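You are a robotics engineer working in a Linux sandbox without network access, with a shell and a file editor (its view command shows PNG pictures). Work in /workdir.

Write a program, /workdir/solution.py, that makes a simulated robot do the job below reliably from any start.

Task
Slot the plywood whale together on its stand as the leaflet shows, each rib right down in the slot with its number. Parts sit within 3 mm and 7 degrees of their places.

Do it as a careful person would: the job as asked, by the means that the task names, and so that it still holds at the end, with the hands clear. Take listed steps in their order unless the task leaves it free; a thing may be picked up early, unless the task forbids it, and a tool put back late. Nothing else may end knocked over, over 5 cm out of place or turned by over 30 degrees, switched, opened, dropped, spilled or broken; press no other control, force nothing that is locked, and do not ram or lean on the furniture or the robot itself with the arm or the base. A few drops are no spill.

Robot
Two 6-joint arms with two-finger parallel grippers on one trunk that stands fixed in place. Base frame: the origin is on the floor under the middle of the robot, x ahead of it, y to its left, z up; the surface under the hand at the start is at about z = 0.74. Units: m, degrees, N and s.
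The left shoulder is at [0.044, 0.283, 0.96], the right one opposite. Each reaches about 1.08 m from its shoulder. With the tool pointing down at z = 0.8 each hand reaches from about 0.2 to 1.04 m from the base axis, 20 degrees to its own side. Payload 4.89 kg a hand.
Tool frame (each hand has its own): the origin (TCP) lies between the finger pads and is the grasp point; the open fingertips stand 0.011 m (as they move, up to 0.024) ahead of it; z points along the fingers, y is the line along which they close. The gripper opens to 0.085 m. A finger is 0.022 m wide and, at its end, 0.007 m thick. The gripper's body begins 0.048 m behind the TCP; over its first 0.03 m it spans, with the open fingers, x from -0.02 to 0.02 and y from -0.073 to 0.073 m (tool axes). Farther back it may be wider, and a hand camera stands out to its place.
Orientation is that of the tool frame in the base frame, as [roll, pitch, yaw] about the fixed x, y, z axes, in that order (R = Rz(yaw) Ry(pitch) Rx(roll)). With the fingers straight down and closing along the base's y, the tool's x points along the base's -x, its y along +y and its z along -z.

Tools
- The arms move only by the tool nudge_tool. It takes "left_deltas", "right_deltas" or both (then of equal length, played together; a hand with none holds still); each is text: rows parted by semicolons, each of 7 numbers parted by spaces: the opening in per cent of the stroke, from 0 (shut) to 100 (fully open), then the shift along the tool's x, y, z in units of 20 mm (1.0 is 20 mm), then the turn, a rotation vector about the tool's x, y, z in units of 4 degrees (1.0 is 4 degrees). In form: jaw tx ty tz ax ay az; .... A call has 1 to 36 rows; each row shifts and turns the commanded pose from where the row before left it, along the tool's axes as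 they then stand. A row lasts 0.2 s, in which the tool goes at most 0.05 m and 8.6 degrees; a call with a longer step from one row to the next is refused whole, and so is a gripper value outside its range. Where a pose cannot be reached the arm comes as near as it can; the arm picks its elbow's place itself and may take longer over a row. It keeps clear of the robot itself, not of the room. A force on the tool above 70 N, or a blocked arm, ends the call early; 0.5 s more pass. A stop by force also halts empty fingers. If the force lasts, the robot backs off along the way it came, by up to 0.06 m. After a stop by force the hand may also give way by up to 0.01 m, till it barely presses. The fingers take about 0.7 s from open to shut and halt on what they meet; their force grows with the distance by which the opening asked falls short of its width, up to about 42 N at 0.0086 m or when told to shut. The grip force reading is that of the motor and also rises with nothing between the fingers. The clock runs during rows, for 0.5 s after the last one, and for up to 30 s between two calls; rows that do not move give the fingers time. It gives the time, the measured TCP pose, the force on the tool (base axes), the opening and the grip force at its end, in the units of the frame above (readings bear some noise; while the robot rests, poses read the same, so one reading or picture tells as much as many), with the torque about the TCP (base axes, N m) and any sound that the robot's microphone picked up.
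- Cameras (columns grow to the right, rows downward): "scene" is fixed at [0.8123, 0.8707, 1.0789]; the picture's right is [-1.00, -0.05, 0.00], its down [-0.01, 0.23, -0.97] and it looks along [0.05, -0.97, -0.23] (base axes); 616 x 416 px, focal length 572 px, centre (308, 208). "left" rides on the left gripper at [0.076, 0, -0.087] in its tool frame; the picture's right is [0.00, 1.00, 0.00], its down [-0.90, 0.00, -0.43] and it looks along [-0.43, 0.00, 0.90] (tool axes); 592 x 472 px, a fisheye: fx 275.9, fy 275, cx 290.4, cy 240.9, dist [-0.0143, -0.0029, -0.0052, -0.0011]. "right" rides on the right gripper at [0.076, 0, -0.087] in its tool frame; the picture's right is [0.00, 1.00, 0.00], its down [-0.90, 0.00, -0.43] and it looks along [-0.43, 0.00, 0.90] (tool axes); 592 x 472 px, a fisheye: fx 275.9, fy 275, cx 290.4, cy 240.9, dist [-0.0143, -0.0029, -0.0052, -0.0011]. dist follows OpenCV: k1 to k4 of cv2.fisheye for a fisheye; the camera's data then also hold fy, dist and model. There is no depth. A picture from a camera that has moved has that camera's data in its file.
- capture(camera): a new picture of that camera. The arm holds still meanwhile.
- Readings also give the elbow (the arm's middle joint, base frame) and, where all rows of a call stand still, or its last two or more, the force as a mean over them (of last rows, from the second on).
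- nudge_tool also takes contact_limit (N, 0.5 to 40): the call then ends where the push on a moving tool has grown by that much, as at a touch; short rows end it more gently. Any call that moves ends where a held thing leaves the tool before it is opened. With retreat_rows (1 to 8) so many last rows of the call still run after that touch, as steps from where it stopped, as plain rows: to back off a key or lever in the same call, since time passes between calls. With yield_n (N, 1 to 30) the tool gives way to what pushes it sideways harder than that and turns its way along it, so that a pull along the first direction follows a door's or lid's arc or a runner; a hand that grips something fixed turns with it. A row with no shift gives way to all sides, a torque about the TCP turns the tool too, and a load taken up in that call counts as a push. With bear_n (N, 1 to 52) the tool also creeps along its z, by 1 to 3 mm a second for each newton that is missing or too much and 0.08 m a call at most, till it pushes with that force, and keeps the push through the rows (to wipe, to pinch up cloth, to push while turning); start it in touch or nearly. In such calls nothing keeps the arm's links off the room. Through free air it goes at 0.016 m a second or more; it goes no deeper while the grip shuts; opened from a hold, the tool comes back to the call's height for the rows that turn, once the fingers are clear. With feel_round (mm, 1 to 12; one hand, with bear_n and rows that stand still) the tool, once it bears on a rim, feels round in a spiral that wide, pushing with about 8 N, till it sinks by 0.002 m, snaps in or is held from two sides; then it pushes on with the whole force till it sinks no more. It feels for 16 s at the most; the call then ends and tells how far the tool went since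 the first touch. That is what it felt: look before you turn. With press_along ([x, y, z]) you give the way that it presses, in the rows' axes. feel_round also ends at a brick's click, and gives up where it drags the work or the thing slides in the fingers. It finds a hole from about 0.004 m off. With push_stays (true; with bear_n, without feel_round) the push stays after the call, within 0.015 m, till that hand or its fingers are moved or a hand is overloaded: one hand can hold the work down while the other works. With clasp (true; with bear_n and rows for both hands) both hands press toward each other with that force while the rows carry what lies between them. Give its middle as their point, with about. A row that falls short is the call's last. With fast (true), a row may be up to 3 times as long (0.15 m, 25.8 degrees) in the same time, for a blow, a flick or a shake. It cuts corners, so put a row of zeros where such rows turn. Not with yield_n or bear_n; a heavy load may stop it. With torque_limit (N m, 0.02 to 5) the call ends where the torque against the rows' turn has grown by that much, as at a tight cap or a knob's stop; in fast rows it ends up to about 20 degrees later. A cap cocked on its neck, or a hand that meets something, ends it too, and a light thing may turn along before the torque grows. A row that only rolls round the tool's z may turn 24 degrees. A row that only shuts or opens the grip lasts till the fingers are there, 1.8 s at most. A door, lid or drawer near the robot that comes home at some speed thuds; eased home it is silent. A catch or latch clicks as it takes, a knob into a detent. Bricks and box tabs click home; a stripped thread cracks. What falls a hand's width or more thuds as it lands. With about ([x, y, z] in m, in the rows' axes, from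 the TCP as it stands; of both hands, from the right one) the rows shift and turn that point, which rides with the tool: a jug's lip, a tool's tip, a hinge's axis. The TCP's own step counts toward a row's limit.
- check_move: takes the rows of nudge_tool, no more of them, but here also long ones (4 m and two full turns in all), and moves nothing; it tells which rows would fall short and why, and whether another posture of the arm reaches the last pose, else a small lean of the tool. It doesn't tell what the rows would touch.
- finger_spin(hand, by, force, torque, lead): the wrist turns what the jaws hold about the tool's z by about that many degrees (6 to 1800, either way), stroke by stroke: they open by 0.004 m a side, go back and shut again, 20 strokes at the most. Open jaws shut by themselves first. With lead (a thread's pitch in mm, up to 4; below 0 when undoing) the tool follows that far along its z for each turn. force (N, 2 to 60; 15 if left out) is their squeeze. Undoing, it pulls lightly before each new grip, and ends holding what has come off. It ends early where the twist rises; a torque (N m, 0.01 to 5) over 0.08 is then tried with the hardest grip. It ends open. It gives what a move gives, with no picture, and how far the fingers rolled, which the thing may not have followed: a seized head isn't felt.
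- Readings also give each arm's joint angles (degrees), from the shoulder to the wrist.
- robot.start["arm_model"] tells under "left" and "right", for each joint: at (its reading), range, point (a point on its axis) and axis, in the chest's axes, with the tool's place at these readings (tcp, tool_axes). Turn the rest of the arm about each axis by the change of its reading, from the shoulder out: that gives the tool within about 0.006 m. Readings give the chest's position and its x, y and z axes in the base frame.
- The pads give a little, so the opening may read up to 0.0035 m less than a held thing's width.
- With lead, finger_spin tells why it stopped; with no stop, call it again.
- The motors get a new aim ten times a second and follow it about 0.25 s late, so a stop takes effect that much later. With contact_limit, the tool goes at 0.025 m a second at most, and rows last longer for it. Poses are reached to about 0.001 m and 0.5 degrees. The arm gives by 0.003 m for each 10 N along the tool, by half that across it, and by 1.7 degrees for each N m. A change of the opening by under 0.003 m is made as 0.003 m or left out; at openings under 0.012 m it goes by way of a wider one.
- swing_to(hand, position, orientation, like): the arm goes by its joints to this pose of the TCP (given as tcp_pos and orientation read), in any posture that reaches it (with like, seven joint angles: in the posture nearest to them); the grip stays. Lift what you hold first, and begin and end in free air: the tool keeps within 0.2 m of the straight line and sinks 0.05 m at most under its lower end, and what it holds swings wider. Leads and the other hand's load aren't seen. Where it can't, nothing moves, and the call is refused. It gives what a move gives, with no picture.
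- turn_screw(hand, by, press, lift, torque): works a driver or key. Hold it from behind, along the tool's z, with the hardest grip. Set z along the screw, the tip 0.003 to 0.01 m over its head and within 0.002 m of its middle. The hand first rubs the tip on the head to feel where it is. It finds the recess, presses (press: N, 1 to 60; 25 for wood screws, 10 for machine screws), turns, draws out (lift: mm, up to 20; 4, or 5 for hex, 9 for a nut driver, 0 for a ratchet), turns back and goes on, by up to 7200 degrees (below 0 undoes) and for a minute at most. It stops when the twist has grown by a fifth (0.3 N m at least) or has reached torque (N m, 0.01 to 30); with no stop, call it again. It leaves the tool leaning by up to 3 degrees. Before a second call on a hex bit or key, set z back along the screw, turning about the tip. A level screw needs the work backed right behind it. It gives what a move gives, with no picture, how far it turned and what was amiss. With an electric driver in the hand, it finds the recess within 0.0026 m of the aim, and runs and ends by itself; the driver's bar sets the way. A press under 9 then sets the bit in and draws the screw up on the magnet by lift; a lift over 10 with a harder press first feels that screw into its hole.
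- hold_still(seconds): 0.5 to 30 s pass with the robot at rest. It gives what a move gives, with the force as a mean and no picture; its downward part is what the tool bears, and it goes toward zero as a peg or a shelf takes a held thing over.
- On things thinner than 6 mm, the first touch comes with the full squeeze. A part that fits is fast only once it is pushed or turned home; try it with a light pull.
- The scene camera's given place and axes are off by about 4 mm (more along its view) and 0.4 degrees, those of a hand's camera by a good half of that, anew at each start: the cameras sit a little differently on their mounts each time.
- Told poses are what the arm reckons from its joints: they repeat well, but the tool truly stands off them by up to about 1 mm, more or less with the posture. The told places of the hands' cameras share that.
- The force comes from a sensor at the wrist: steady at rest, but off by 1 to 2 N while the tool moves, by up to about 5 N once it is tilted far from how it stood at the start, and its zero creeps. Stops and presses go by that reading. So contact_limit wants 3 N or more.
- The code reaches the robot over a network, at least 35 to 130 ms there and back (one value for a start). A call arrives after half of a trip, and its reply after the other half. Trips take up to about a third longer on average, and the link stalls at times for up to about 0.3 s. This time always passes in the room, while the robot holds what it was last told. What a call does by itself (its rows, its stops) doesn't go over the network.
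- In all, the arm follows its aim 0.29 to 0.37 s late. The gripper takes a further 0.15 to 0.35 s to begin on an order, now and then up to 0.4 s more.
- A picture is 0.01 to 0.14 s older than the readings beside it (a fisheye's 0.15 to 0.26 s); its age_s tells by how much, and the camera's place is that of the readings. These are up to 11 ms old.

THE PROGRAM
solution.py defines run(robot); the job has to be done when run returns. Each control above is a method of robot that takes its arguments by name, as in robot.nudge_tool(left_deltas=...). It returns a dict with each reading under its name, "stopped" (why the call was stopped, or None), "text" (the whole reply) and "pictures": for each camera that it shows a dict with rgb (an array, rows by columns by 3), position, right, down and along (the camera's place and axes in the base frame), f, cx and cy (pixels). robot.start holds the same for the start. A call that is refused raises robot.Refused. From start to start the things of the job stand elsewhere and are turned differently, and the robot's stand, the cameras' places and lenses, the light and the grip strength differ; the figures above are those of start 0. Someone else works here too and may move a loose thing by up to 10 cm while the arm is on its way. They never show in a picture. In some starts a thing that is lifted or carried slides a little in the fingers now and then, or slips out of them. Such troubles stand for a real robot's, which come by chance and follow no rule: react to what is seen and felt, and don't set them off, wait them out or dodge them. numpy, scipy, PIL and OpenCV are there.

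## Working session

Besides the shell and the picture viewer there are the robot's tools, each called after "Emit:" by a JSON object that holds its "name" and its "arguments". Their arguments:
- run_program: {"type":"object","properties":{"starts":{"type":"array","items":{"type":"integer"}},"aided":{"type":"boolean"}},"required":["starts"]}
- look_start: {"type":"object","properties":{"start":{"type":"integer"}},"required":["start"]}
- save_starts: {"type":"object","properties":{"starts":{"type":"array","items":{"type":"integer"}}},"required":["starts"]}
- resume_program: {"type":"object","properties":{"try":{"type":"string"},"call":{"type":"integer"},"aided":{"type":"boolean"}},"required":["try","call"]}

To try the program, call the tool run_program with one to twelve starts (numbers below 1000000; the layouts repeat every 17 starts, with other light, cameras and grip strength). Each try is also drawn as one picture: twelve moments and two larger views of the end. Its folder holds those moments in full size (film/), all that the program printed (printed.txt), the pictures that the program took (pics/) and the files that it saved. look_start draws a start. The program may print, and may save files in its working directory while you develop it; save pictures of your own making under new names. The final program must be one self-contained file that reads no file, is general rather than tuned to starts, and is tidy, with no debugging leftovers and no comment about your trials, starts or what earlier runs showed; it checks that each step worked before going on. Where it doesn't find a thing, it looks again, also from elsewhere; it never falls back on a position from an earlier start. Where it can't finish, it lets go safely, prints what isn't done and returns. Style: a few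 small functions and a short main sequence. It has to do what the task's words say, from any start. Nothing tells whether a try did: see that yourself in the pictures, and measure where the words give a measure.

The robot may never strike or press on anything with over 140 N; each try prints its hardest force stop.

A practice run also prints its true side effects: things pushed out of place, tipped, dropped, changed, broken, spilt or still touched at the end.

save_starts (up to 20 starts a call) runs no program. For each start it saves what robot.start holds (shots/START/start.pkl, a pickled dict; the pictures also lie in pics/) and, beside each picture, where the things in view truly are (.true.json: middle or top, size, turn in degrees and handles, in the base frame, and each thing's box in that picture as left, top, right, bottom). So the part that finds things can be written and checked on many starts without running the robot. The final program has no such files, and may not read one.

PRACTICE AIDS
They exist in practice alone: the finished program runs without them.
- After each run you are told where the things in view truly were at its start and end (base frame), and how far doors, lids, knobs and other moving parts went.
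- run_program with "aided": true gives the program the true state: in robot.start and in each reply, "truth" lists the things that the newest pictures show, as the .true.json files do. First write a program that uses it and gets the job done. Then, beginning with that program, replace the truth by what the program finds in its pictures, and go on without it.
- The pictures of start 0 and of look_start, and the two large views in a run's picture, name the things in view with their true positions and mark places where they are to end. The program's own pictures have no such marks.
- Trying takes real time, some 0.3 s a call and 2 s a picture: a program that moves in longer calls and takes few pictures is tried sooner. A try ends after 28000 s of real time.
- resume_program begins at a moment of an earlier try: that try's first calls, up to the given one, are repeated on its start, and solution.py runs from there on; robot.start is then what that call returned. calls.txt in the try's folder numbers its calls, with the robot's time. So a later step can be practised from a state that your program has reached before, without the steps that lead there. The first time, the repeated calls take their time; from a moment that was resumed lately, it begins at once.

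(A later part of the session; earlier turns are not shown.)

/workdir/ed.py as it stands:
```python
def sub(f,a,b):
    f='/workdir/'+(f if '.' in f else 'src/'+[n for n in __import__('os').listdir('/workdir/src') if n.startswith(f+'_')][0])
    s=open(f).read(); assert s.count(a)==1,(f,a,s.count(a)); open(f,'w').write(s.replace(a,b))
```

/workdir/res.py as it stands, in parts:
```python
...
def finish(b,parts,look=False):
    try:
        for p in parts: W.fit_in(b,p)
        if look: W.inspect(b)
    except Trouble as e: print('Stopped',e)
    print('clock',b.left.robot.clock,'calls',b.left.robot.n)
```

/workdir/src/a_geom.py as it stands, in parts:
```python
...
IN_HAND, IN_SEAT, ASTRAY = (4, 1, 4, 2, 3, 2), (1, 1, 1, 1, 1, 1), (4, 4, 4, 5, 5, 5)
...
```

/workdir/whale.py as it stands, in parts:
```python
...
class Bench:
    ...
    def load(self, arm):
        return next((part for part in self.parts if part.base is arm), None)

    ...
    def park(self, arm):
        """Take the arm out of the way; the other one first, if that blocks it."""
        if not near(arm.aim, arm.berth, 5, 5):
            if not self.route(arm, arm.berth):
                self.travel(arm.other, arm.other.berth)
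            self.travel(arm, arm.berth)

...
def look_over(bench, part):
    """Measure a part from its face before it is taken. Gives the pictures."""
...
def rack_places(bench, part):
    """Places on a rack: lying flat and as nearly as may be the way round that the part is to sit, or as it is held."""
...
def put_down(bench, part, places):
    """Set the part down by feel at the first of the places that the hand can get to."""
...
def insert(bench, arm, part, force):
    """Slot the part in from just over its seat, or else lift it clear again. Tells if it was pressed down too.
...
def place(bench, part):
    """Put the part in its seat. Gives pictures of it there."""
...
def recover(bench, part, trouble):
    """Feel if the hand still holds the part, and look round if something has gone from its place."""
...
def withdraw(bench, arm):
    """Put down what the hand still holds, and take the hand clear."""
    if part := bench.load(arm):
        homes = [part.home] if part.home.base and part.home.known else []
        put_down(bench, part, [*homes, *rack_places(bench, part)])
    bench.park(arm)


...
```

```bash
cd /workdir; cat src/b_*.py src/e_*.py
```

```text
# ---------------------------------------------------------------- fitting outlines to pictures

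WIDE, FINE = (8, 6, 4, 3, 2, 2), (4, 3, 2, 2)


class View(Thing):
    """A fisheye picture, with the pose of its camera and the shapes of the hands at that moment."""

    def __init__(self, picture, tool, camera, hands):
        super().__init__("view", None, Thing("tool", local=tool), camera.local)
        self.picture, self.camera, self.hands = picture, camera, hands
        self.rgb = picture["rgb"].astype(np.float32)
        self.centre, self.focal = np.array([picture["cx"], picture["cy"]]), np.array([picture["f"], picture["fy"]])

    def project(self, points):
        own = apply(inv(self.pose), points)
        across = np.hypot(own[..., 0], own[..., 1]) + 1e-12
        angle = np.minimum(np.arctan2(across, own[..., 2]), 1.35)
        scale = angle * np.polyval([*self.picture["dist"][::-1], 1], angle ** 2) / across
        return own[..., :2] * scale[..., None] * self.focal + self.centre

    def shows(self, pixels):
        inside = (pixels > 5) & (pixels < np.array(self.rgb.shape[1::-1]) - 6)
        return inside.all(-1) & (norm(pixels - self.centre, axis=-1) < 278)


def sample(image, pixels):
    """An image's values at pixel places; zero outside it."""
    flat = pixels.reshape(-1, 2).astype(np.float32)
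    padded = np.resize(flat, (len(flat) // 1024 + 1, 1024, 2))
    values = cv2.remap(image, padded, None, cv2.INTER_LINEAR).reshape(-1, *image.shape[2:])
    return values[:len(flat)].reshape(*pixels.shape[:-1], *image.shape[2:])


def hidden(eye, points, shapes, slack):
    """Which points lie more than slack behind any of the shapes."""
    rays, reach = unit(points - eye), norm(points - eye, axis=1)
    covered = np.zeros(len(points), bool)
    for plate, pose in shapes:
        covered |= plate.hit(apply(inv(pose), eye), rays @ pose[:3, :3]) < reach - slack
    return covered


def seen_edges(view, thing, scene):
    """The thing's edge points that show: places, pixels, normals in the picture, and pixels per metre along those."""
    plate, pose, eye = thing.plate, thing.pose, view.pose[:3, 3]
    sight = unit(apply(inv(pose), eye) - plate.points)
    chosen = plate.showing(sight, pose[2, :3]) & (abs((sight * plate.along).sum(1)) < 0.95)
    points, along = apply(pose, plate.points[chosen]), plate.along[chosen] @ pose[:3, :3].T
    across = unit(np.cross(along, points - eye))
    across *= np.sign((across @ pose[:3, :3] * (plate.face_a + plate.face_b)[chosen]).sum(1))[:, None]
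    pixels = view.project(points)
    others = view.hands + [other.shape for other in scene if other is not thing]
    margin = across * norm(points - eye, axis=1)[:, None] * 0.008
    good = view.shows(pixels) & ~hidden(eye, points + 0.5 * MM * across, [thing.shape] + others, 1.5 * MM)
    for side in (margin, -margin):
        good[good] = ~hidden(eye, (points + side)[good], others, 5 * MM)
    points, pixels, along, across = points[good], pixels[good], along[good], across[good]
    normals = unit(view.project(points + along * 1e-5) - pixels)[:, ::-1] * [1, -1]
    slopes = ((view.project(points[:, None] + np.eye(3) * 1e-5) - pixels[:, None]) * normals[:, None]).sum(2) / 1e-5
    outward = np.sign((slopes * across).sum(1))[:, None]
    return points, pixels, normals * outward, slopes * outward


def edge_offsets(view, pixels, normals, span):
    """For each edge point the likeliest edge within span: its offset in pixels and a weight for its strength."""
    steps = np.arange(-span - 2, span + 2.1, 0.5)
    tangents = normals[:, ::-1] * [1, -1]
    spots = (pixels[:, None, None] + steps[:, None, None] * normals[:, None, None]
             + np.array([-1.5, 0, 1.5])[:, None] * tangents[:, None, None])
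    strength = norm(gaussian_filter1d(sample(view.rgb, spots).mean(2), 1.6, axis=1, order=1), axis=2)
    before, here, after, steps = strength[:, 3:-5], strength[:, 4:-4], strength[:, 5:-3], steps[4:-4]
    score = here * ((here >= before) & (here > after)) * np.exp(-2 * (steps / span) ** 2)
    at = np.arange(len(score)), score.argmax(1)
    fine = 0.25 * (before[at] - after[at]) / np.minimum(before[at] - 2 * here[at] + after[at], -1e-6)
    return steps[at[1]] + fine.clip(-0.25, 0.25), (score[at] > 0) * here[at] ** 2 / (here[at] ** 2 + 4)


def levers(node, points, slopes):
    """Pixels by which edge points move for each mm and degree that the node is nudged."""
    axes = node.base.pose[:3, :3] if node.base else np.eye(3)
    return np.c_[slopes @ axes * MM, np.radians(np.cross(points - node.pose[:3, 3], slopes) @ axes)]


def fit(views, things, scene, freedoms, spans=WIDE):
    """Nudge groups of things and views, each within its spread, till the things' edges match the pictures."""
    stiffness = np.diag(1 / np.square([spread for _, spread in freedoms]).ravel())
    total = np.zeros(len(stiffness))
    for span in spans if views and things else ():
        rows, misses, weights = [], [], []
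        for view, thing in itertools.product(views, things):
            points, pixels, normals, slopes = seen_edges(view, thing, scene)
            miss, weight = edge_offsets(view, pixels, normals, span)
            row = np.zeros((len(points), len(freedoms), 6))
            for k, (nodes, _) in enumerate(freedoms):
                for node in nodes:
                    if node is view or thing.rides_on(node):
                        row[:, k] += levers(node, points, -slopes if node is view else slopes)
            rows.append(row.reshape(-1, len(total)))
            misses.append(miss)
            weights.append(weight)
        rows, misses, weights = map(np.concatenate, (rows, misses, weights))
        step = np.zeros(len(total))
        for _ in range(6):
            trust = 0.5 * weights / (1 + (4 * (misses - rows @ step) / span) ** 2) ** 2
            step = np.linalg.solve(rows.T * trust @ rows + stiffness, rows.T * trust @ misses - stiffness @ total)
        total += step
        for (nodes, _), share in zip(freedoms, step.reshape(-1, 6)):
            for node in nodes:
                node.local = nudged(node.local, share)


def match(views, thing, scene):
    """The share of the thing's visible edge points that lie on an edge in the pictures."""
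    hits = []
    for view in views:
        _, pixels, normals, _ = seen_edges(view, thing, scene)
        miss, weight = edge_offsets(view, pixels, normals, 3)
        hits.extend(weight * (abs(miss) < 1))
    return np.sum(hits) / max(len(hits), 25)


def sketch(views, plate, poses):
    """A quick measure, for each of many poses, of how well the plate's outline lies on edges in the pictures."""
    few, total = slice(None, None, len(plate.points) // 150 | 1), 0
    for view in views:
        sight = unit((inv(poses) @ view.pose[:, 3])[:, None, :3] - plate.points[few])
        outline = plate.showing(sight, poses[:, 2, :3], few)
        across = unit(np.cross(plate.along[few], sight)) * 1.2 * MM
        a, b = (sample(view.rgb, view.project(apply_each(poses, plate.points[few] + way * across))) for way in (1, -1))
        total += (outline * (1 - 20 / (norm(a - b, axis=2) + 20))).sum(1) / outline.sum(1)
    return total / len(views)


def climb(score, poses, count, spreads):
    """Improve the best of many poses by random steps of these spreads. Gives them back, the best first."""
    poses = poses[np.argsort(-score(poses))[:count]]
    best = score(poses)
    for spread in spreads:
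        trials = nudged(poses, RANDOM.normal(size=(len(poses), 6)) * spread)
        scores = score(trials)
        better = scores > best
        poses[better], best[better] = trials[better], scores[better]
    return poses[np.argsort(-best)]


def distinct(poses, count):
    kept = []
    for pose in poses:
        if len(kept) < count and not any(near(pose, other, 3, 5) for other in kept):
            kept.append(pose)
    return kept


# ---------------------------------------------------------------- finding things by colour

# Log colours against the table top's: brightness, red over green, blue over green.
COLOURS = {"table": (0, 0, 0), "walnut": (-0.32, 0.05, 0.1), "grey": (-0.5, -0.16, 0.26),
           "ply": (0.2, -0.1, 0.05), "lit": (0.5, -0.16, 0.13), "blue": (-0.2, -0.6, 0.6),
           "pale": (0.45, -0.2, 0.31), "black": (-1.4, -0.25, 0.4)}
COLOUR_SPREAD = (0.22, 0.035, 0.06)
FAIR, SURE, GOOD = 0.55, 0.64, 0.72
OVERVIEWS = [[(0.77, 0.3, 0, 50, 370), (0.97, 0.25, -5, 55, 360), (0.86, 0, -30, 50, 380)],
             [(0.8, 0.35, -25, 42, 340), (0.95, 0.3, 0, 75, 380), (0.85, 0.15, 20, 45, 360), (0.7, 0.55, 20, 70, 380)]]
CLOSE_UPS = [(0, 0, -80, 45, 250), (0, 0, 0, 75, 250), (0, 0, 30, 40, 250)]
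RACK_VIEWS = [(0, 0, -15, 48, 310)]
CELL = 5 * MM
GRID = np.mgrid[0.4:1.35:CELL, -0.8:0.8:CELL, 0:1].reshape(3, 190, 320).transpose(1, 2, 0)


@functools.lru_cache(24)
def colour_shares(view):
    """For each colour, a picture of how likely each pixel has it, in per cent."""
    red, green, blue = np.log(cv2.GaussianBlur(view.rgb, (0, 0), 0.8) + 8).transpose(2, 0, 1)
    tints = np.dstack([green, red - green, blue - green])
    pixels = view.project(GRID[40:130:2, 70:250:2] + [0, 0, TABLE])
    top = np.r_[sample(tints, pixels[view.shows(pixels)]), tints[60:300:30, 150:450:30].reshape(-1, 3)]
    warmth = top[:, 1] - top[:, 2]
    tints -= np.median(top[warmth >= np.percentile(warmth, 40)], axis=0)
    misfit = np.array([np.square((tints - tint) / COLOUR_SPREAD).sum(2) for tint in COLOURS.values()], np.float32)
    odds = np.exp((misfit.min(0) - misfit) / 2)
    return dict(zip(COLOURS, np.uint8(100 * odds / odds.sum(0) + 0.5)))


def evidence(views, colour, points, ignored=()):
    """In what share of the pictures the points have this colour. Black fingers and ignored things have no vote."""
    votes, voters = np.zeros(points.shape[:-1]), 0.3
    for view in views:
        shares, free = colour_shares(view), np.full(view.rgb.shape[:2], 0.01, np.float32)
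        for thing in ignored:
            outline = np.int32(view.project(apply(thing.pose, thing.plate.points)).round())
            cv2.polylines(cv2.fillPoly(free, [outline], 0), [outline], True, 0, 3)
        pixels = view.project(points)
        shown = view.shows(pixels)
        votes += shown * sample(free * sum(shares[name] for name in colour.split()), pixels)
        voters += shown * sample(free * (100 - shares["black"]), pixels)
    return np.float32(votes / voters)


@functools.lru_cache(None)
def probes(plate):
    """Points in the plate's middle plane, with weights: above zero inside it, below zero just outside."""
    step = max(plate.radius / 14, 3 * MM)
    axes = [np.arange(low - 3 * step, high + 3 * step, step) for low, high in zip(plate.low, plate.high)]
    thin = np.argmin(plate.high - plate.low)
    axes[thin] = plate.centre[[thin]]
    points = np.array(list(itertools.product(*axes)))
    depth = plate.distance(points) / step
    inside, outside = depth < 0, (depth > 0.6) & (depth < 2.5)
    return points[inside | outside], (inside / inside.sum() - outside / outside.sum())[inside | outside]


def likely_places(views, thing, rest, yaws, area):
    """Scores and poses, the best first, at which the thing's colour shows in its shape if it lies as in rest."""
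    points, weights = probes(thing.plate)
    points, (rows, columns, _) = apply(rest, points), GRID.shape
    levels = np.round(points[:, 2], 2)
    maps = {level: np.pad(evidence(views, thing.colour, GRID + [0, 0, points[levels == level, 2].mean()]), 80)
            for level in set(levels)}
    scores = np.zeros((len(yaws), rows, columns), np.float32)
    for score, yaw in zip(scores, yaws):
        cells = np.round(apply(turn(z=yaw), points) / CELL).astype(int) + 80
        for level, weight, (i, j, _) in zip(levels, weights.tolist(), cells):
            score += weight * maps[level][i:i + rows, j:j + columns]
    scores *= area
    while True:
        k, i, j = np.unravel_index(scores.argmax(), scores.shape)
        yield scores[k, i, j], shift(*GRID[i, j] / MM) @ turn(z=yaws[k]) @ rest
        scores[abs(np.subtract(yaws, yaws[k])) < 15, max(i - 10, 0):i + 11, max(j - 10, 0):j + 11] = 0


def try_places(bench, views, thing, cue, places, spans, least=FAIR):
    """Fit the thing from each (base, local pose, play) on, and keep the one at which the cue matches best."""
    best, found = least, (thing.base, thing.local, thing.play)
    for place in places:
        thing.put(*place)
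        trial = [copy.copy(view) for view in views]
        fit(trial, [cue], bench.scene, [([thing], thing.play)] + [([view], bench.slack) for view in trial], spans)
        quality = match(trial, cue, bench.scene)
        if quality > best:
            best, found = quality, (thing.base, thing.local, thing.play)
            if best > GOOD:
                break
    thing.put(*found)
    return best > least


def cue_for(bench, thing):
    """What the thing is known by: the holder and the cradle by the part that they hold."""
    held = [part for part in (bench.spine, bench.fluke) if part.base is thing and part.local is not None]
    return held[0] if held else thing


def find_on_table(bench, views, thing, yaws):
    cue = cue_for(bench, thing)
    carried = cue.local if cue is not thing else np.eye(4)
    area = GRID[..., 0] > 0.6
    for other in bench.scene:
        if other is not thing and other.name == thing.name:
            area &= norm(GRID[..., :2] - other.middle[:2], axis=2) > 0.15
    places = likely_places(views, cue, shift(z=TABLE / MM) @ thing.rest @ carried, yaws, area)
    poses = [pose @ inv(carried) for score, pose in itertools.islice(places, 10) if score > 0.15]
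    poses += [shift(*aside) @ pose for pose in poses[:2] for aside in ((6, 0), (-6, 0), (0, 6), (0, -6))]
    return try_places(bench, views, thing, cue, [(None, pose, ON_TABLE) for pose in poses], (12, 8, 6, 4, 3, 2))


def groove_places(bench, fronts, part):
    """Places in the free stretches of the racks' grooves, the likeliest first by pictures of the racks' fronts."""
    points, weights = probes(part.plate)
    shown = points[:, 1] - part.plate.low[1] > 16 * MM
    weights = np.where(weights > 0, 1 / (weights[shown] > 0).sum(), -1 / (weights[shown] < 0).sum())[shown]
    options = []
    for (rack, views), x in itertools.product(fronts.items(), GROOVES):
        places = np.array([shift(x, -part.plate.low[1] / MM, z) @ turn(y=-90) for z in range(-90, 91, 2)])
        colour = evidence(views, part.colour, apply_each(rack.pose @ places, points[shown])) @ weights
        scores = sketch(views, part.plate, rack.pose @ places) + 0.3 * colour
        others = [(other.plate, other.local) for other in bench.scene if other.base is rack]
        options += [(scores[k], rack, places[k]) for k in np.flatnonzero(scores == maximum_filter1d(scores, 5))
                    if gap([(part.plate, places[k])], others) > 0]
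    return [(rack, place, IN_GROOVE) for _, rack, place in sorted(options, key=lambda option: -option[0])]


def find_in_racks(bench, views, parts):
    """Search the racks for the parts. The plain matches come first, lest a rib be taken for the next in size."""
    fronts = {rack: look_round(bench, rack.middle, RACK_VIEWS) for rack in bench.racks if rack.known}
    fronts = {rack: pictures for rack, pictures in fronts.items() if pictures}
    views += itertools.chain(*fronts.values())
    for least, part in itertools.product((GOOD, SURE), sorted(parts, key=lambda part: -part.plate.radius)):
        if not part.known:
            try_places(bench, views, part, part, groove_places(bench, fronts, part)[:12], (5, 4, 3, 2), least)


def stray_colour(bench, views, part, points):
    """How much the part's colour shows at the points, on none of the things whose place is known."""
    return evidence(views, part.colour, points, [thing for thing in bench.scene if thing.colour == part.colour])


def find_near(bench, views, part, spot):
    """Search the space round a spot for the part, however it may lie or lean."""
    reach = int(2 * part.plate.radius / CELL) + 4
    corner = np.r_[spot[:2] - reach * CELL, TABLE]
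    cells = corner + np.mgrid[:2 * reach, :2 * reach, :36].transpose(1, 2, 3, 0) * CELL
    cloud = stray_colour(bench, views, part, cells)
    points, weights = probes(part.plate)
    odds = (cloud ** 6 * np.exp(-(norm(cells - spot, axis=-1) / part.plate.radius) ** 2)).ravel() + 1e-12

    def filling(poses):
        return 3 * weights[::3] @ map_coordinates(cloud, ((apply_each(poses, points[::3]) - corner) / CELL).T, order=1)

    angles = RANDOM.uniform(-180, 180, (12000, 3))
    angles[::2, 1] = RANDOM.choice([0, 180], 6000)
    seeds = np.tile(np.eye(4), (12000, 1, 1))
    seeds[:, :3, :3] = Rotation.from_euler("zxz", angles, degrees=True).as_matrix()
    seeds[:, :3, 3] = RANDOM.choice(cells.reshape(-1, 3), 12000, p=odds / odds.sum())
    seeds[:, :3, 3] -= seeds[:, :3, :3] @ part.plate.balance
    stride = np.repeat([1, np.degrees(MM / part.plate.radius) * 1.5], 3)
    rough = climb(filling, seeds, 400, np.outer(np.geomspace(10, 1, 150), stride))
    fine = climb(lambda poses: sketch(views, part.plate, poses) + 0.3 * filling(poses), rough, 120,
                 np.outer(np.geomspace(3, 0.4, 90), stride))
    return try_places(bench, views, part, part, [(None, pose, ASTRAY) for pose in distinct(fine, 6)], FINE, SURE)


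def find_astray(bench, views, part):
    """Look closely at the spots on the bench where the part's colour shows, from its last place outward."""
    cells = GRID[20:140, :, None] + np.outer(TABLE + np.arange(3, 150, 10) * MM, [0, 0, 1])
    odds = gaussian_filter(stray_colour(bench, views, part, cells) ** 2, (1.5, 1.5, 0.5))
    start = bench.stand.middle if part.last_seen is None else part.last_seen
    odds /= 1 + (norm((cells - start)[..., :2], axis=-1) / 0.3) ** 2
    for _ in range(3):
        visits = sum(norm((cells - spot)[..., :2], axis=-1) < 0.1 for spot in part.searched)
        spot = cells[np.unravel_index((odds / 20.0 ** visits).argmax(), odds.shape)]
        close = look_round(bench, spot, CLOSE_UPS)
        if len(close) > 1 and find_near(bench, close, part, spot):
            return
        part.searched.append(spot)


def find_slipped(bench, views, part, slip):
    """Tell if the pictures show the part better at another pose, about as far off as slip, and take that one."""
    seeds = nudged(part.local, RANDOM.normal(size=(3000, 6)) * slip)
    poses = climb(lambda poses: sketch(views, part.plate, part.base.pose @ poses), seeds, 40,
                  np.outer(np.geomspace(0.2, 0.03, 40), slip))
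    others = [thing.shape for thing in bench.scene if thing is not part]
    places = [(part.base, pose, part.play) for pose in distinct(poses, 3)
              if not near(pose, part.local, 1.5, 2) and gap([(part.plate, part.base.pose @ pose)], others) > -1.5]
    return try_places(bench, views, part, part, places, FINE, match(views, part, bench.scene) + 0.12)


def stays(bench, views, thing):
    """Tell if the thing is still where it was, and forget its place if not."""
    cue = cue_for(bench, thing)
    if not (thing.known and try_places(bench, views, thing, cue, [(thing.base, thing.local, thing.play)], WIDE)):
        thing.forget()
    return thing.known


def look_round(bench, centre, spots):
    """Pictures of each (x, y, azimuth, elevation, distance) from the centre and of its mirror image, if to be had."""
    views = []
    for side in sorted(bench.arms, key=lambda arm: abs(arm.pose[1, 3])):
        arm, sign = side if centre[1] * side.sign > -0.15 else side.other, side.sign
        bench.park(arm.other)
        for x, y, azimuth, elevation, distance in spots:
            with contextlib.suppress(Trouble):
                views.append(bench.view_of(arm, np.add(centre, [x, y * sign, 0]), azimuth * sign, elevation, distance))
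    return views


def survey(bench):
    """Find everything that is not in a hand, looking again from elsewhere while something is missing."""
    views = []
    for spots in OVERVIEWS:
        views += look_round(bench, (0, 0, TABLE + 0.02), spots)
        laden = [thing for thing in (bench.holder, bench.cradle) if cue_for(bench, thing) is not thing]
        for thing in (*laden, bench.stand):
            if not stays(bench, views, thing):
                find_on_table(bench, views, thing, range(-180, 0 if thing is bench.stand else 180, 6))
        if not bench.stand.known:
            continue
        views += look_round(bench, bench.stand.middle, CLOSE_UPS)
        bench.calibrate(views)
        for rack in [rack for rack in bench.racks if not stays(bench, views, rack)]:
            find_on_table(bench, views, rack, range(-90, 90, 6))
        missing = [part for part in bench.parts if part.base not in bench.arms and not stays(bench, views, part)]
        if missing:
            find_in_racks(bench, views, missing)
        for part in missing:
            if not part.known and (part.last_seen is not None or spots is OVERVIEWS[-1]):
                find_astray(bench, views, part)
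        if all(part.known for part in bench.parts):
            break
    if not bench.stand.known:
        raise Trouble("the stand is nowhere to be seen")
    bench.calibrate(views)
```

```bash
cd /workdir; grep -h "GRASP" runs/05*/dev.txt runs/04[5-8]*/dev.txt | awk '{print $2,$5,$7}' | sort | uniq -c | sort -k3n | head -60; cat ed.py; cat build.sh; cat full.py; sed -n 1,200p dev.py
```

```text
      1 ok 30.2 29.9
      3 ok 32.3 32.3
      7 ok 32.3 33.3
      1 ok 32.8 32.0
      1 ok 37.0 36.7
      1 ok 37.0 36.8
      1 ok 39.3 39.6
      1 ok 41.2 40.8
      3 ok 41.2 40.7
      1 ok 41.6 38.1
      1 ok 41.6 41.2
      1 ok 41.6 41.3
      1 ok 41.9 41.1
      1 ok 41.9 41.5
      1 ok 41.9 41.6
      1 ok 42.1 40.6
      1 FAILED 42.3 38.7
      1 ok 42.3 38.4
      1 ok 42.3 38.7
      1 ok 42.5 40.3
      1 ok 42.5 40.5
      1 ok 44.0 43.5
      1 ok 44.7 43.2
      2 ok 45.9 42.4
      1 ok 46.1 45.9
      1 ok 46.1 46.2
      2 ok 46.1 46.1
      2 ok 46.1 46.3
      2 ok 46.1 46.5
      8 ok 46.1 46.0
     16 ok 46.1 46.4
      1 ok 55.8 55.9
      1 ok 55.8 56.0
      1 ok 55.8 56.1
      1 ok 58.0 58.1
      1 ok 60.5 61.6
      1 ok 68.4 68.8
      1 ok 71.0 71.3
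      1 ok 74.0 74.0
      1 ok 74.0 74.1
      1 ok 74.5 74.5
      4 FAILED 80.7 0.0
      1 FAILED 81.1 0.0
def sub(f,a,b):
    f='/workdir/'+(f if '.' in f else 'src/'+[n for n in __import__('os').listdir('/workdir/src') if n.startswith(f+'_')][0])
    s=open(f).read(); assert s.count(a)==1,(f,a,s.count(a)); open(f,'w').write(s.replace(a,b))
#!/bin/sh
cd /workdir && cat src/[a-z]_*.py > whale.py && python -c "import whale"
import sys; sys.path.insert(0,'/workdir')
import dev,whale
def run(robot):
    dev.logged(); whale.run(dev.Proxy(robot))
"""development helpers: logging, truth, drawing"""
import sys,os,pickle,json,glob,time
sys.path.insert(0,'/workdir')
import whale as W
from whale import *
np.set_printoptions(precision=2,suppress=True,linewidth=200)
def dprint(*a):
    with open('dev.txt','a') as f: print(*a,file=f)
class Proxy:
    def __init__(s,robot):
        s._r=robot;s.start=robot.start;s.Refused=robot.Refused;s.raw=None;s.n=0;s.note(robot.start)
    def note(s,o):
        s.last=o;s.clock=o.get('clock',s.__dict__.get('clock',0))
        if o.get('truth'): s.raw=o['truth']
    def __getattr__(s,k):
        f=getattr(s._r,k)
        def g(**kw):
            o=f(**kw);s.n+=1;s.note(o)
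            if o.get('stopped') and 'contact_limit' not in kw: dprint('   #',s.n,k,'STOPPED',o['stopped'][:150])
            return o
        return g
def allthings(b): return [b.stand,*b.racks,b.holder,b.cradle,*b.parts]
def seats(b): return [p.seat for p in b.parts]
def state(b):
    nodes=allthings(b)+list(b.arms)+seats(b)
    return dict(things=[(nodes.index(t.base) if t.base in nodes else None,None if t.local is None else t.local.copy(),t.play) for t in nodes],
                arms=[(a.width,a.jaw,a.aim.copy(),a.camera.local.copy()) for a in b.arms])
def restore(b,st):
    nodes=allthings(b)+list(b.arms)+seats(b);b.slack=OF_VIEW
    for t,(k,l,*pl) in zip(nodes,st['things']): t.play=pl[0] if pl else t.play;t.base=None if k is None else nodes[k];t.local=None if l is None else l.copy()
    for a,(w,j,aim,m) in zip(b.arms,st['arms']): a.width,a.jaw,a.aim,a.camera.local=w,j,aim.copy(),m.copy()
LOG=[];B=[None]
def instrument():
    look=W.Arm.look;init=W.Bench.__init__
    def binit(s,robot): init(s,robot);B[0]=s
    def dlook(s):
        v=look(s);r=s.robot;v.index=len(LOG)
        LOG.append(dict(side=s.name,call=r.n,pic={k:x for k,x in v.picture.items() if k!='rgb'},state=state(B[0]),truth=r.last.get('truth'),who=[f.name for f in __import__('traceback').extract_stack()[-5:-1]]))
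        os.makedirs('mine',exist_ok=True);cv2.imwrite('mine/%03d.png'%v.index,v.picture['rgb'][...,::-1]);pickle.dump(LOG,open('log.pkl','wb'))
        return v
    W.Arm.look=dlook;W.Bench.__init__=binit
class Fake:
    start=pickle.load(open('/workdir/shots/0/start.pkl','rb'))
    def capture(s,camera): return {'pictures':{camera:s.pic}}
class Run:
    def __init__(s,d):
        s.dir=d if os.path.isdir(d) else sorted(glob.glob('/workdir/runs/%s*'%d))[-1]
        s.log=pickle.load(open(s.dir+'/log.pkl','rb'));s.fake=Fake();s.b=Bench(s.fake)
    def view(s,i):
        l=s.log[i];restore(s.b,l['state']);s.fake.pic=dict(l['pic'],rgb=np.ascontiguousarray(cv2.imread(s.dir+'/mine/%03d.png'%(i%len(s.log)))[...,::-1]))
        v=getattr(s.b,l['side']).look();v.side=l['side'];return v
def upright(x,y,z,yaw): return shift(x*1e3,y*1e3,z*1e3)@turn(z=yaw)@turn(x=90)
def from_truth(b,T):
    """rough poses from a list of truth things"""
    g=lambda n:[t for t in T if t['name']==n]
    t=g('whale stand')[0];b.stand.local=shift(*np.multiply(t['centre'],1e3))@turn(z=t['yaw'])
    t=g('whale spine')[0];c=t['centre'];b.holder.local=upright(c[0],c[1],.746,t['yaw'])@shift(-78)@turn(y=90)
    b.spine.base=b.holder;b.spine.play=(.3,1,3,1,.3,1);b.spine.local=turn(y=-90)@shift(78-17.6,26.2)@turn(z=-3.5)
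    t=g('tail fluke')[0]
    b.cradle.local=shift(t['centre'][0]*1e3,t['centre'][1]*1e3,740)@turn(z=t['yaw']-90)@shift(y=1.5)@turn(x=90)
    items=[(b.ribs[int(np.argmin([abs(t['size'][2]*1e3-h) for w,h in RIB_SIZES]))],t) for t in g('whale rib')]+[(b.spout,g('water spout')[0])]
    items+=list(zip(b.posts,sorted(g('forked post'),key=lambda t:-t['centre'][1])))
    for rack,ref,(gx,gy) in zip(b.racks,(b.ribs[3],b.ribs[2]),((0,-50),(0,49.5))):
        t=[t for p,t in items if p is ref][0];rack.local=upright(*t['centre'][:2],.746,t['yaw'])@shift(-gx,0,gy)
    for p,t in items:
        rack=min(b.racks,key=lambda r:norm(r.pose[:2,3]-t['centre'][:2]));q=apply(inv(rack.pose),np.array(t['centre']))*1e3
        p.base=rack;p.play=IN_GROOVE;p.local=shift(min(GROOVES,key=lambda x:abs(x-q[0])),-p.plate.low[1]*1e3,q[2])@turn(y=-90)
def truth_of(i):
    T={}
    for c in ['scene','left','right']:
        for t in json.load(open(f'/workdir/shots/{i%17}/pics/000_{c}.true.json'))['things']: T[(t['name'],tuple(t['centre']))]=t
    return list(T.values())
def draw(v,things,scene,k=3,crop=True,hands=False,pad=30):
    im=cv2.resize(v.picture['rgb'][...,::-1],None,fx=k,fy=k,interpolation=cv2.INTER_CUBIC);A=[np.zeros((0,2))]
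    dot=lambda p,c:cv2.circle(im,tuple(np.int32(((p+.5)*k-.5)*16)),16 if k>1.6 else 8,c,-1,shift=4)
    for t in things:
        _,px,nm,_=seen_edges(v,t,scene);off,w=edge_offsets(v,px,nm,3);A.append(px)
        for p,o,ww in zip(px,off,w): dot(p,(0,255,0) if abs(o)<.8 and ww>.3 else (0,0,255))
    if hands:
        for plate,pose in v.hands:
            for p in v.project(apply(pose,plate.points)): dot(p,(255,255,0))
    A=np.vstack(A)*k
    if crop and not len(A): return im[:40,:40].copy()
    if crop and len(A): lo=np.maximum(A.min(0)-pad,0).astype(int);hi=(A.max(0)+pad).astype(int);im=im[lo[1]:hi[1],lo[0]:hi[0]]
    return np.ascontiguousarray(im[::-1,::-1])
def sheet(ims,Wd=1900,name='/workdir/v/a.png'):
    rows=[];cur=[]
    for im in ims:
        if cur and sum(i.shape[1] for i in cur)+im.shape[1]>Wd: rows.append(cur);cur=[]
        cur.append(im)
    rows.append(cur);out=np.zeros((sum(max(i.shape[0] for i in r) for r in rows),max(sum(i.shape[1] for i in r) for r in rows),3),np.uint8);y=0
    for r in rows:
        x=0
        for i in r: out[y:y+i.shape[0],x:x+i.shape[1]]=i;x+=i.shape[1]
        y+=max(i.shape[0] for i in r)
    cv2.imwrite(name,out)
def show(T): return str((T[:3,3]*1e3).round(1))+' yaw %.2f'%heading(T[:3,0])+' zrow '+str(np.degrees(np.arcsin(T[2,:3].clip(-1,1))).round(1))
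def my_start(): return int(os.getcwd().split('start')[-1])
def shape_residuals(V,thing,scene,span=5):
    """local points, local outward direction, outward miss in mm, weight"""
    out=[]
    for v in V:
        P,px,nm,sl=seen_edges(v,thing,scene);m,w=edge_offsets(v,px,nm,span)
        out.append(np.c_[apply(inv(thing.pose),P)*1e3,sl@thing.pose[:3,:3]*1e-3,m,w])
    return np.vstack(out)
def load_cal(n,count=12):
    R=Run(n);V=[R.view(i) for i in range(count)];st,L=pickle.load(open('/workdir/cal_%s.pkl'%n,'rb'));restore(R.b,st)
    for v,l in zip(V,L): v.local=l
    return R.b,V
def resume_state(b,run,i):
    """the things as they were known at picture i of an earlier run; the arms as they are now"""
    log=pickle.load(open(sorted(glob.glob('/workdir/runs/%s*'%run))[-1]+'/log.pkl','rb'))
    now=[(a.local.copy(),a.width) for a in b.arms];restore(b,log[i]['state'])
    for a,(l,w) in zip(b.arms,now): a.local,a.aim,a.width=l,l.copy(),w
def wrap(name,after=None,before=None,owner=W):
    f=getattr(owner,name)
    def g(*a,**k):
        pre=before(*a,**k) if before else None
        try: r=f(*a,**k)
        except Trouble as e:
            if after: after(pre,'TROUBLE %s'%e,*a,**k)
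            raise
        if after: after(pre,r,*a,**k)
        return r
    setattr(owner,name,g)
def truth_near(b,t):
    T=b.left.robot.last.get('truth') or getattr(b.left.robot,'raw',None) or []
    key=dict(post='forked post',rib='whale rib',spine='whale spine',spout='water spout',fluke='tail fluke',stand='whale stand').get(t.name.split()[0])
    T=[x for x in T if x['name']==key and 'centre' in x]
    if not T or not t.known: return ''
    x=min(T,key=lambda x:norm(t.middle-x['centre']));return 'vs truth %s'%((t.middle-x['centre'])*1e3).round(0)
def logged():
    instrument();n=lambda:'#%d'%B[0].left.robot.n;f1=lambda v:' '.join('%.1f'%x for x in v)
    def conf(pre,r,b,views,things,*a,**k):
        t=things[0];d=np.r_[(t.local-pre)[:3,3]*1e3,Rotation.from_matrix((t.local@inv(pre))[:3,:3]).as_rotvec(degrees=True)]
        dprint('  confirm',n(),[v.index for v in views],*['%s %s'%(x.name,'/'.join('%.2f'%match([v],x,b.scene) for v in views)) for x in things],'moved',f1(d),r or '',
               'SEAT '+f1(offset(W.seat_of(b,t),t.pose)) if t in b.parts and t.rides_on(b.stand) else '')
    wrap('confirm',conf,lambda b,views,things,*a,**k:things[0].local)
    wrap('choose_grip',lambda pre,r,b,p,final=True:r and dprint('  grip','' if final else 'PROVISIONAL','%s swing %s at %s lean %.0f spare %.0f width %.0f closing %.0f'%(r.arm.name,swing_and_yaw(p.pose@r.take).round(0),(r.hold[:3,3]*1e3).round(0),norm(offset(r.hold,r.take)[3:]),r.arm.spare_reach(p.pose@r.take),r.width,heading(r.hold[:3,1]))))
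    wrap('find_slipped',lambda pre,r,b,v,p,s:r and dprint('  SLIPPED',f1(offset(pre,p.local))),lambda b,v,p,s:p.local)
    wrap('find_near',lambda pre,r,b,v,p,spot:dprint('  ASTRAY',p.name,spot,len(v),r,*([show(p.pose),'match %.2f'%match(v,p,b.scene),truth_near(b,p)] if r else [])))
    wrap('put_down',lambda pre,r,b,p,*a:dprint('  PUT_DOWN',n(),r or show(p.pose)))
    wrap('hold_out',lambda pre,r,b,p:dprint('  HOLD_OUT',n(),r,show(p.pose),swing_and_yaw(p.base.pose).round()))
    GW=[];sj=W.Arm.set_jaw
    def set_jaw(a,w): p=a.pose.copy();f=a.force.copy();sj(a,w);GW.append((w,a.width,p,f))
    W.Arm.set_jaw=set_jaw
    wrap('grasp',lambda pre,r,arm,pose,w:(r==True and w<10) or dprint('  GRASP','ok' if r==True else 'FAILED',n(),'want %.1f'%w,*(['got %.1f'%GW[0][1],'off',f1(offset(pose,GW[0][2])),'F',f1(GW[0][3])] if GW else ['not reached'])),lambda *a:GW.clear())
    wrap('recover',None,lambda b,p,t:dprint('  RECOVER',n(),t))
    wrap('sweep',lambda pre,r,arm,p,seat,e:dprint('    SWEEP',n(),r or '',' '.join(SW)),lambda *a:SW.clear())
    wrap('fit_in',lambda pre,r,b,p:r and dprint('  GAVE UP',n(),r),lambda b,p:dprint(p.name,n(),'t=%.0f'%B[0].left.robot.clock,time.strftime('%H:%M:%S')))
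    wrap('pick',lambda pre,r,b,p:dprint('  picked',n(),r or '%s F %s w %.1f'%(p.base.name,f1(p.base.force),p.base.width)))
    wrap('place',lambda pre,r,b,p:dprint('  placed',n(),r if isinstance(r,str) else '','stand',show(b.stand.pose)[:34]))
    wrap('push_home',lambda pre,r,b,p:dprint('  PUSH_HOME',n(),r))
    SW=[]
    wrap('bear_down',lambda pre,r,arm,f,*a,**k:SW.append(('|' if k.get('rest')==8 else '')+'%.1f'%height_over(B[0].fluke.seat.pose,B[0].fluke)) if f in (4,10) else dprint('    BEAR',f,n(),'went',f1((arm.pose-pre)[:3,3]*1e3),'F',f1(arm.force),'swing',f1(swing_and_yaw(arm.pose))),lambda arm,*a,**k:arm.pose.copy())
    wrap('inspect',lambda pre,r,b:dprint('inspect',n(),r if isinstance(r,str) else [p.name for p in r],*['\n   %s %s'%(p.name,f1(offset(W.seat_of(b,p),p.pose))) for p in b.parts]))
    wrap('lower',lambda pre,r,arm,p,seat,h:dprint('    lower',n(),f1(pre),'->',f1(offset(seat,p.pose)[:3]),'F',f1(arm.force),r),lambda arm,p,seat,h:offset(seat,p.pose))
    wrap('survey',lambda pre,r,b,*a:dprint('survey',n(),r or '',[f1(offset(MOUNT,a.camera.local)) for a in b.arms],'missing',[t.name for t in allthings(b) if not t.known]))
    wrap('find_on_table',lambda pre,r,b,views,t,*a:dprint('  find',t.name,r,show(t.pose)[:34] if t.known else '',truth_near(b,W.cue_for(b,t))))
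    mv=W.Arm.move;trace=[]
    def move(a,*g,**k):
        r=mv(a,*g,**k);trace.append((a.pose[2,3],a.force.copy()));return r
    W.Arm.move=move
    wrap('press',lambda pre,r,arm,depth,*a,**k:dprint('    press',n(),' '.join('%.1f:%.0f'%((z-pre)*1e3+depth,f[2]) for z,f in trace),'side %.0f'%max(norm(f[:2]) for z,f in trace)),lambda arm,*a,**k:trace.clear() or arm.pose[2,3])
```

```bash
cd /workdir; cat > e1.py <<'EOF'
from ed import sub
sub('g','''    if part.play is not IN_HAND:
        look_over(bench, part)
''','''    if part.play is not IN_HAND:
        with contextlib.suppress(Trouble):
            look_over(bench, part)
''')
sub('g','''    """Feel if the hand still holds the part, and look round if something has gone from its place."""
    print(f"{part.name}: {trouble}")
''','''    """Feel if the hand still holds the part, and look round if something has gone from its place.

    A part with which the same thing goes wrong three times running is put down, to begin afresh.
    """
    print(f"{part.name}: {trouble}")
    part.troubles.append(str(trouble))
''')
sub('g','''        bench.park(arm.other)
    if isinstance(trouble, Missing)''','''        bench.park(arm.other)
        if part.troubles[-3:] == [str(trouble)] * 3:
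            part.troubles.clear()
            withdraw(bench, arm)
    if isinstance(trouble, Missing)''')
sub('a','''        self.last_seen, self.searched, self.tried = None, [], []''','''        self.last_seen, self.searched, self.tried, self.troubles = None, [], [], []''')
w='''def withdraw(bench, arm):
    """Put down what the hand still holds, and take the hand clear."""
    if part := bench.load(arm):
        homes = [part.home] if part.home.base and part.home.known else []
        put_down(bench, part, [*homes, *rack_places(bench, part)])
    bench.park(arm)


'''
sub('g',w,'')
sub('g','def recover(bench',w+'def recover(bench')
EOF
python e1.py && ./build.sh && cat > solution.py <<'EOF'
import sys; sys.path.insert(0,'/workdir'); import res
def run(robot):
    b=res.at(robot,'053_start157',505); res.finish(b,[b.fluke])
EOF
sed -n 500,514p runs/053_start157/calls.txt | cut -c1-150
```

```text
500 1155.4 s nudge_tool
501 1155.5 s capture
502 1155.6 s capture
503 1163.9 s nudge_tool
504 1168.1 s nudge_tool
505 1168.1 s capture
506 1171.5 s nudge_tool
507 1171.6 s capture
508 1172.9 s nudge_tool
509 1174.8 s nudge_tool
510 1177.1 s nudge_tool
511 1178.6 s nudge_tool
512 1179.6 s nudge_tool
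513 1180.6 s nudge_tool
514 1181.6 s nudge_tool
```

Emit:
{"name": "resume_program", "arguments": {"try": "runs/053_start157", "call": 505, "aided": true}}

```text
start 157: the program ran to its end; ended at 1364 s after 86 calls; force stops 0; side effects: none; picture: runs/054_start157/film.png
truly, at the start (base frame, m): whale stand middle [0.85, -0.111, 0.752], turned -107.0 degrees; forked post middle [0.697, 0.222, 0.788], turned 19.0 degrees; forked post middle [0.725, -0.379, 0.788], turned -16.0 degrees; whale spine middle [0.984, -0.109, 0.798], turned -90.0 degrees; whale rib middle [0.847, 0.248, 0.793], turned 19.0 degrees; whale rib middle [0.846, -0.504, 0.791], turned -16.0 degrees; whale rib middle [0.8, -0.39, 0.788], turned -16.0 degrees; whale rib middle [0.808, 0.129, 0.785], turned 19.0 degrees; whale rib middle [0.875, -0.4, 0.782], turned -16.0 degrees; whale rib middle [0.882, 0.146, 0.778], turned 19.0 degrees; whale rib middle [0.772, -0.491, 0.775], turned -16.0 degrees; whale rib middle [0.774, 0.229, 0.771], turned 19.0 degrees; whale rib middle [0.701, -0.466, 0.768], turned -16.0 degrees; whale rib middle [0.721, 0.153, 0.764], turned 19.0 degrees; water spout middle [0.742, 0.09, 0.779], turned 19.0 degrees; tail fluke middle [1.069, -0.42, 0.757], turned 14.0 degrees
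truly, at the end (base frame, m): whale stand middle [0.849, -0.11, 0.752], turned -106.0 degrees; forked post middle [0.874, -0.023, 0.792], turned -106.0 degrees; forked post middle [0.823, -0.198, 0.792], turned -106.0 degrees; whale spine middle [0.844, -0.126, 0.849], turned -106.0 degrees; whale rib middle [0.877, -0.011, 0.839], turned -106.0 degrees; whale rib middle [0.87, -0.036, 0.838], turned 74.0 degrees; whale rib middle [0.863, -0.061, 0.835], turned -106.0 degrees; whale rib middle [0.856, -0.086, 0.832], turned 74.0 degrees; whale rib middle [0.848, -0.111, 0.829], turned -106.0 degrees; whale rib middle [0.842, -0.136, 0.828], turned 73.0 degrees; whale rib middle [0.834, -0.161, 0.828], turned -106.0 degrees; whale rib middle [0.827, -0.186, 0.831], turned 72.0 degrees; whale rib middle [0.82, -0.211, 0.835], turned -106.0 degrees; whale rib middle [0.813, -0.236, 0.842], turned -106.0 degrees; water spout middle [0.885, 0.016, 0.886], turned 74.0 degrees; tail fluke middle [0.795, -0.297, 0.893], turned -106.0 degrees
fluke: the fluke is not where it was
clock 1363.9 calls 86
```

```bash
cd /workdir; cut -c1-220 runs/054_start157/dev.txt
```

```text
fluke #0 t=1168 22:59:05
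  confirm #2 [0] fluke 0.88 moved 0.6 0.0 0.7 0.0 0.0 0.0  
  grip PROVISIONAL right swing [-14. -27. -28.] at [22. 10. 21.] lean 0 spare 4 width 42 closing 138
  confirm #4 [0, 1] fluke 0.88/0.85 moved 0.2 0.0 0.1 0.0 0.0 0.0  
  GRASP ok #8 want 41.6 got 38.1 off 0.6 0.2 -0.1 0.0 0.1 -0.1 F -0.7 -0.8 -1.0
  picked #9 right F -1.3 -0.8 -1.4 w 38.1
    lower #13 -0.3 0.1 24.3 -0.0 -0.2 -0.1 -> 0.0 0.1 1.6 F -2.4 -0.9 5.4 False
  PUT_DOWN #15 [ 790.7 -429.3  763.2] yaw 164.00 zrow [-0. -0. 90.]
  confirm #17 [2] fluke 0.14 moved 0.0 0.0 0.0 0.0 0.0 -0.0 TROUBLE the fluke is not where it was 
  picked #17 TROUBLE the fluke is not where it was
  RECOVER #17 the fluke is not where it was
survey #44  ['-0.3 0.7 1.8 -0.0 0.1 0.1', '0.5 -2.1 4.9 -0.1 -0.1 -0.2'] missing []
  confirm #47 [15] fluke 0.83 moved -0.3 0.5 0.2 0.3 -0.2 -0.4  
  grip  right swing [-0. -0. -4.] at [-0.  2. 18.] lean 0 spare 194 width 46 closing -90
  confirm #49 [15, 16] fluke 0.83/0.86 moved -0.1 0.1 -0.1 -0.2 -0.1 -0.1  
  GRASP ok #53 want 46.1 got 46.4 off 0.3 -0.3 -0.4 0.0 0.2 0.0 F -0.7 -1.1 0.5
  picked #54 right F -1.1 -0.6 -0.1 w 46.4
  confirm #58 [17, 18] fluke 0.85/0.82 spine 0.90/0.95 moved -0.5 0.0 0.8 -0.0 -0.2 1.2  
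  confirm #61 [19, 20] fluke 0.94/0.87 spine 0.89/0.92 moved 0.3 -0.2 -0.2 -0.1 0.1 -0.1  
    BEAR 20 #64 went 1.0 -0.3 -6.9 F 1.4 0.2 19.8 swing -5.8 -19.9 -16.0
    SWEEP #77  |14.2 14.1 14.2 13.9 14.0 9.3 0.2 |-0.0
    lower #77 -0.5 0.4 -0.0 0.0 0.3 -0.1 -> -0.5 0.4 -0.0 F -0.8 -0.1 9.6 True
    press #80 -0.3:13 -1.9:17 -1.6:10 side 2
  placed #86  stand [ 848.9 -110.2  752.2] yaw -106.02
  confirm #86 [21, 22] fluke 0.83/0.86 spine 0.92/0.92 moved 1.0 -0.0 1.1 -0.0 -0.3 0.3  SEAT -0.0 0.2 -0.6 0.1 0.1 0.1
```

View /workdir/runs/054_start157/film.png

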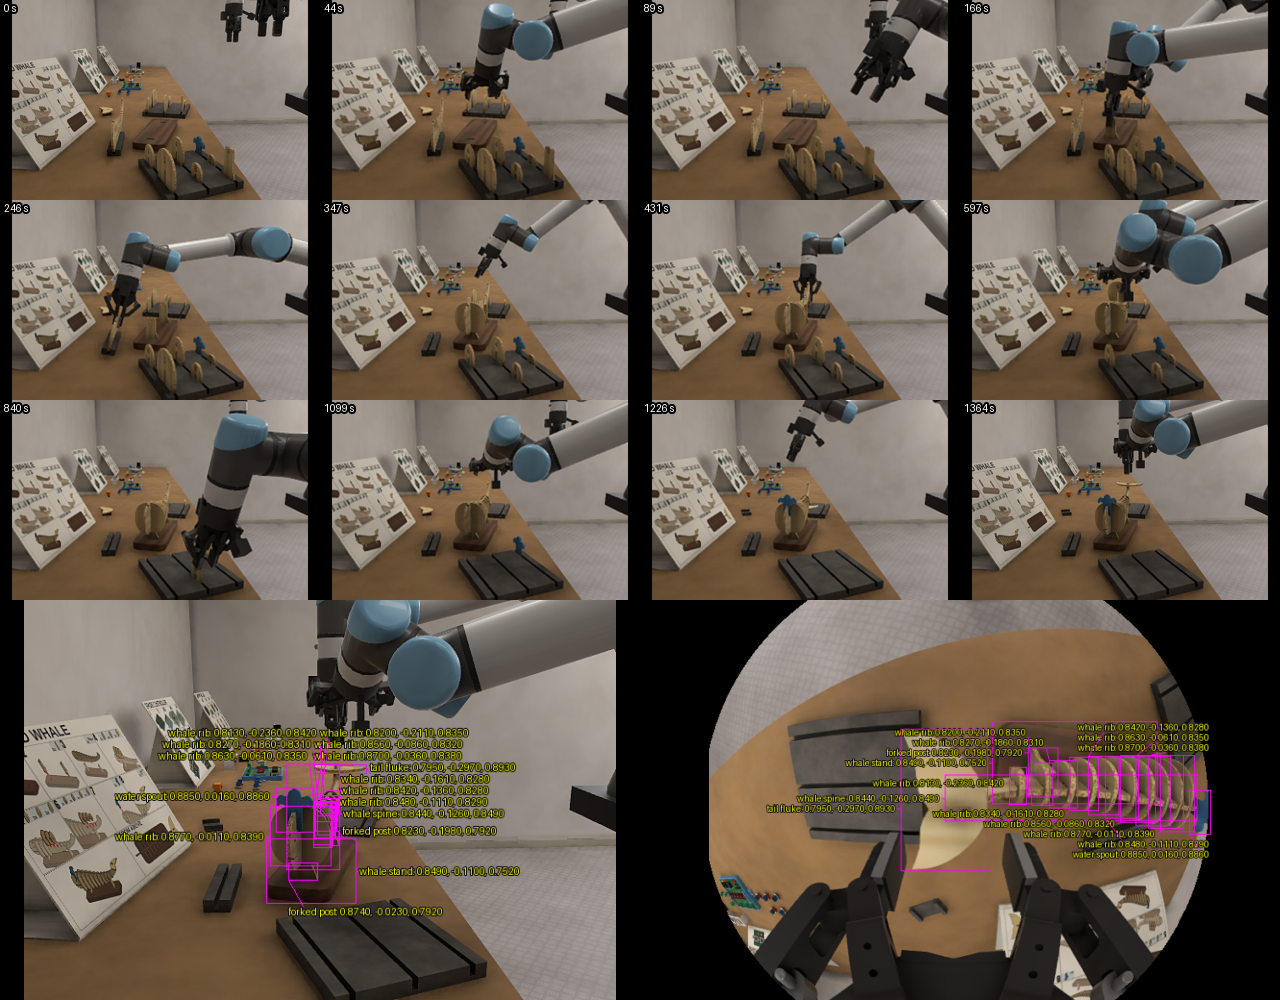

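```bash
cd /workdir; ./build.sh && cp whale.py solution.py && mkdir -p old/c10a && cp -r src whale.py old/c10a/ && awk 'length>120' solution.py | wc -l
```

```text
0
```

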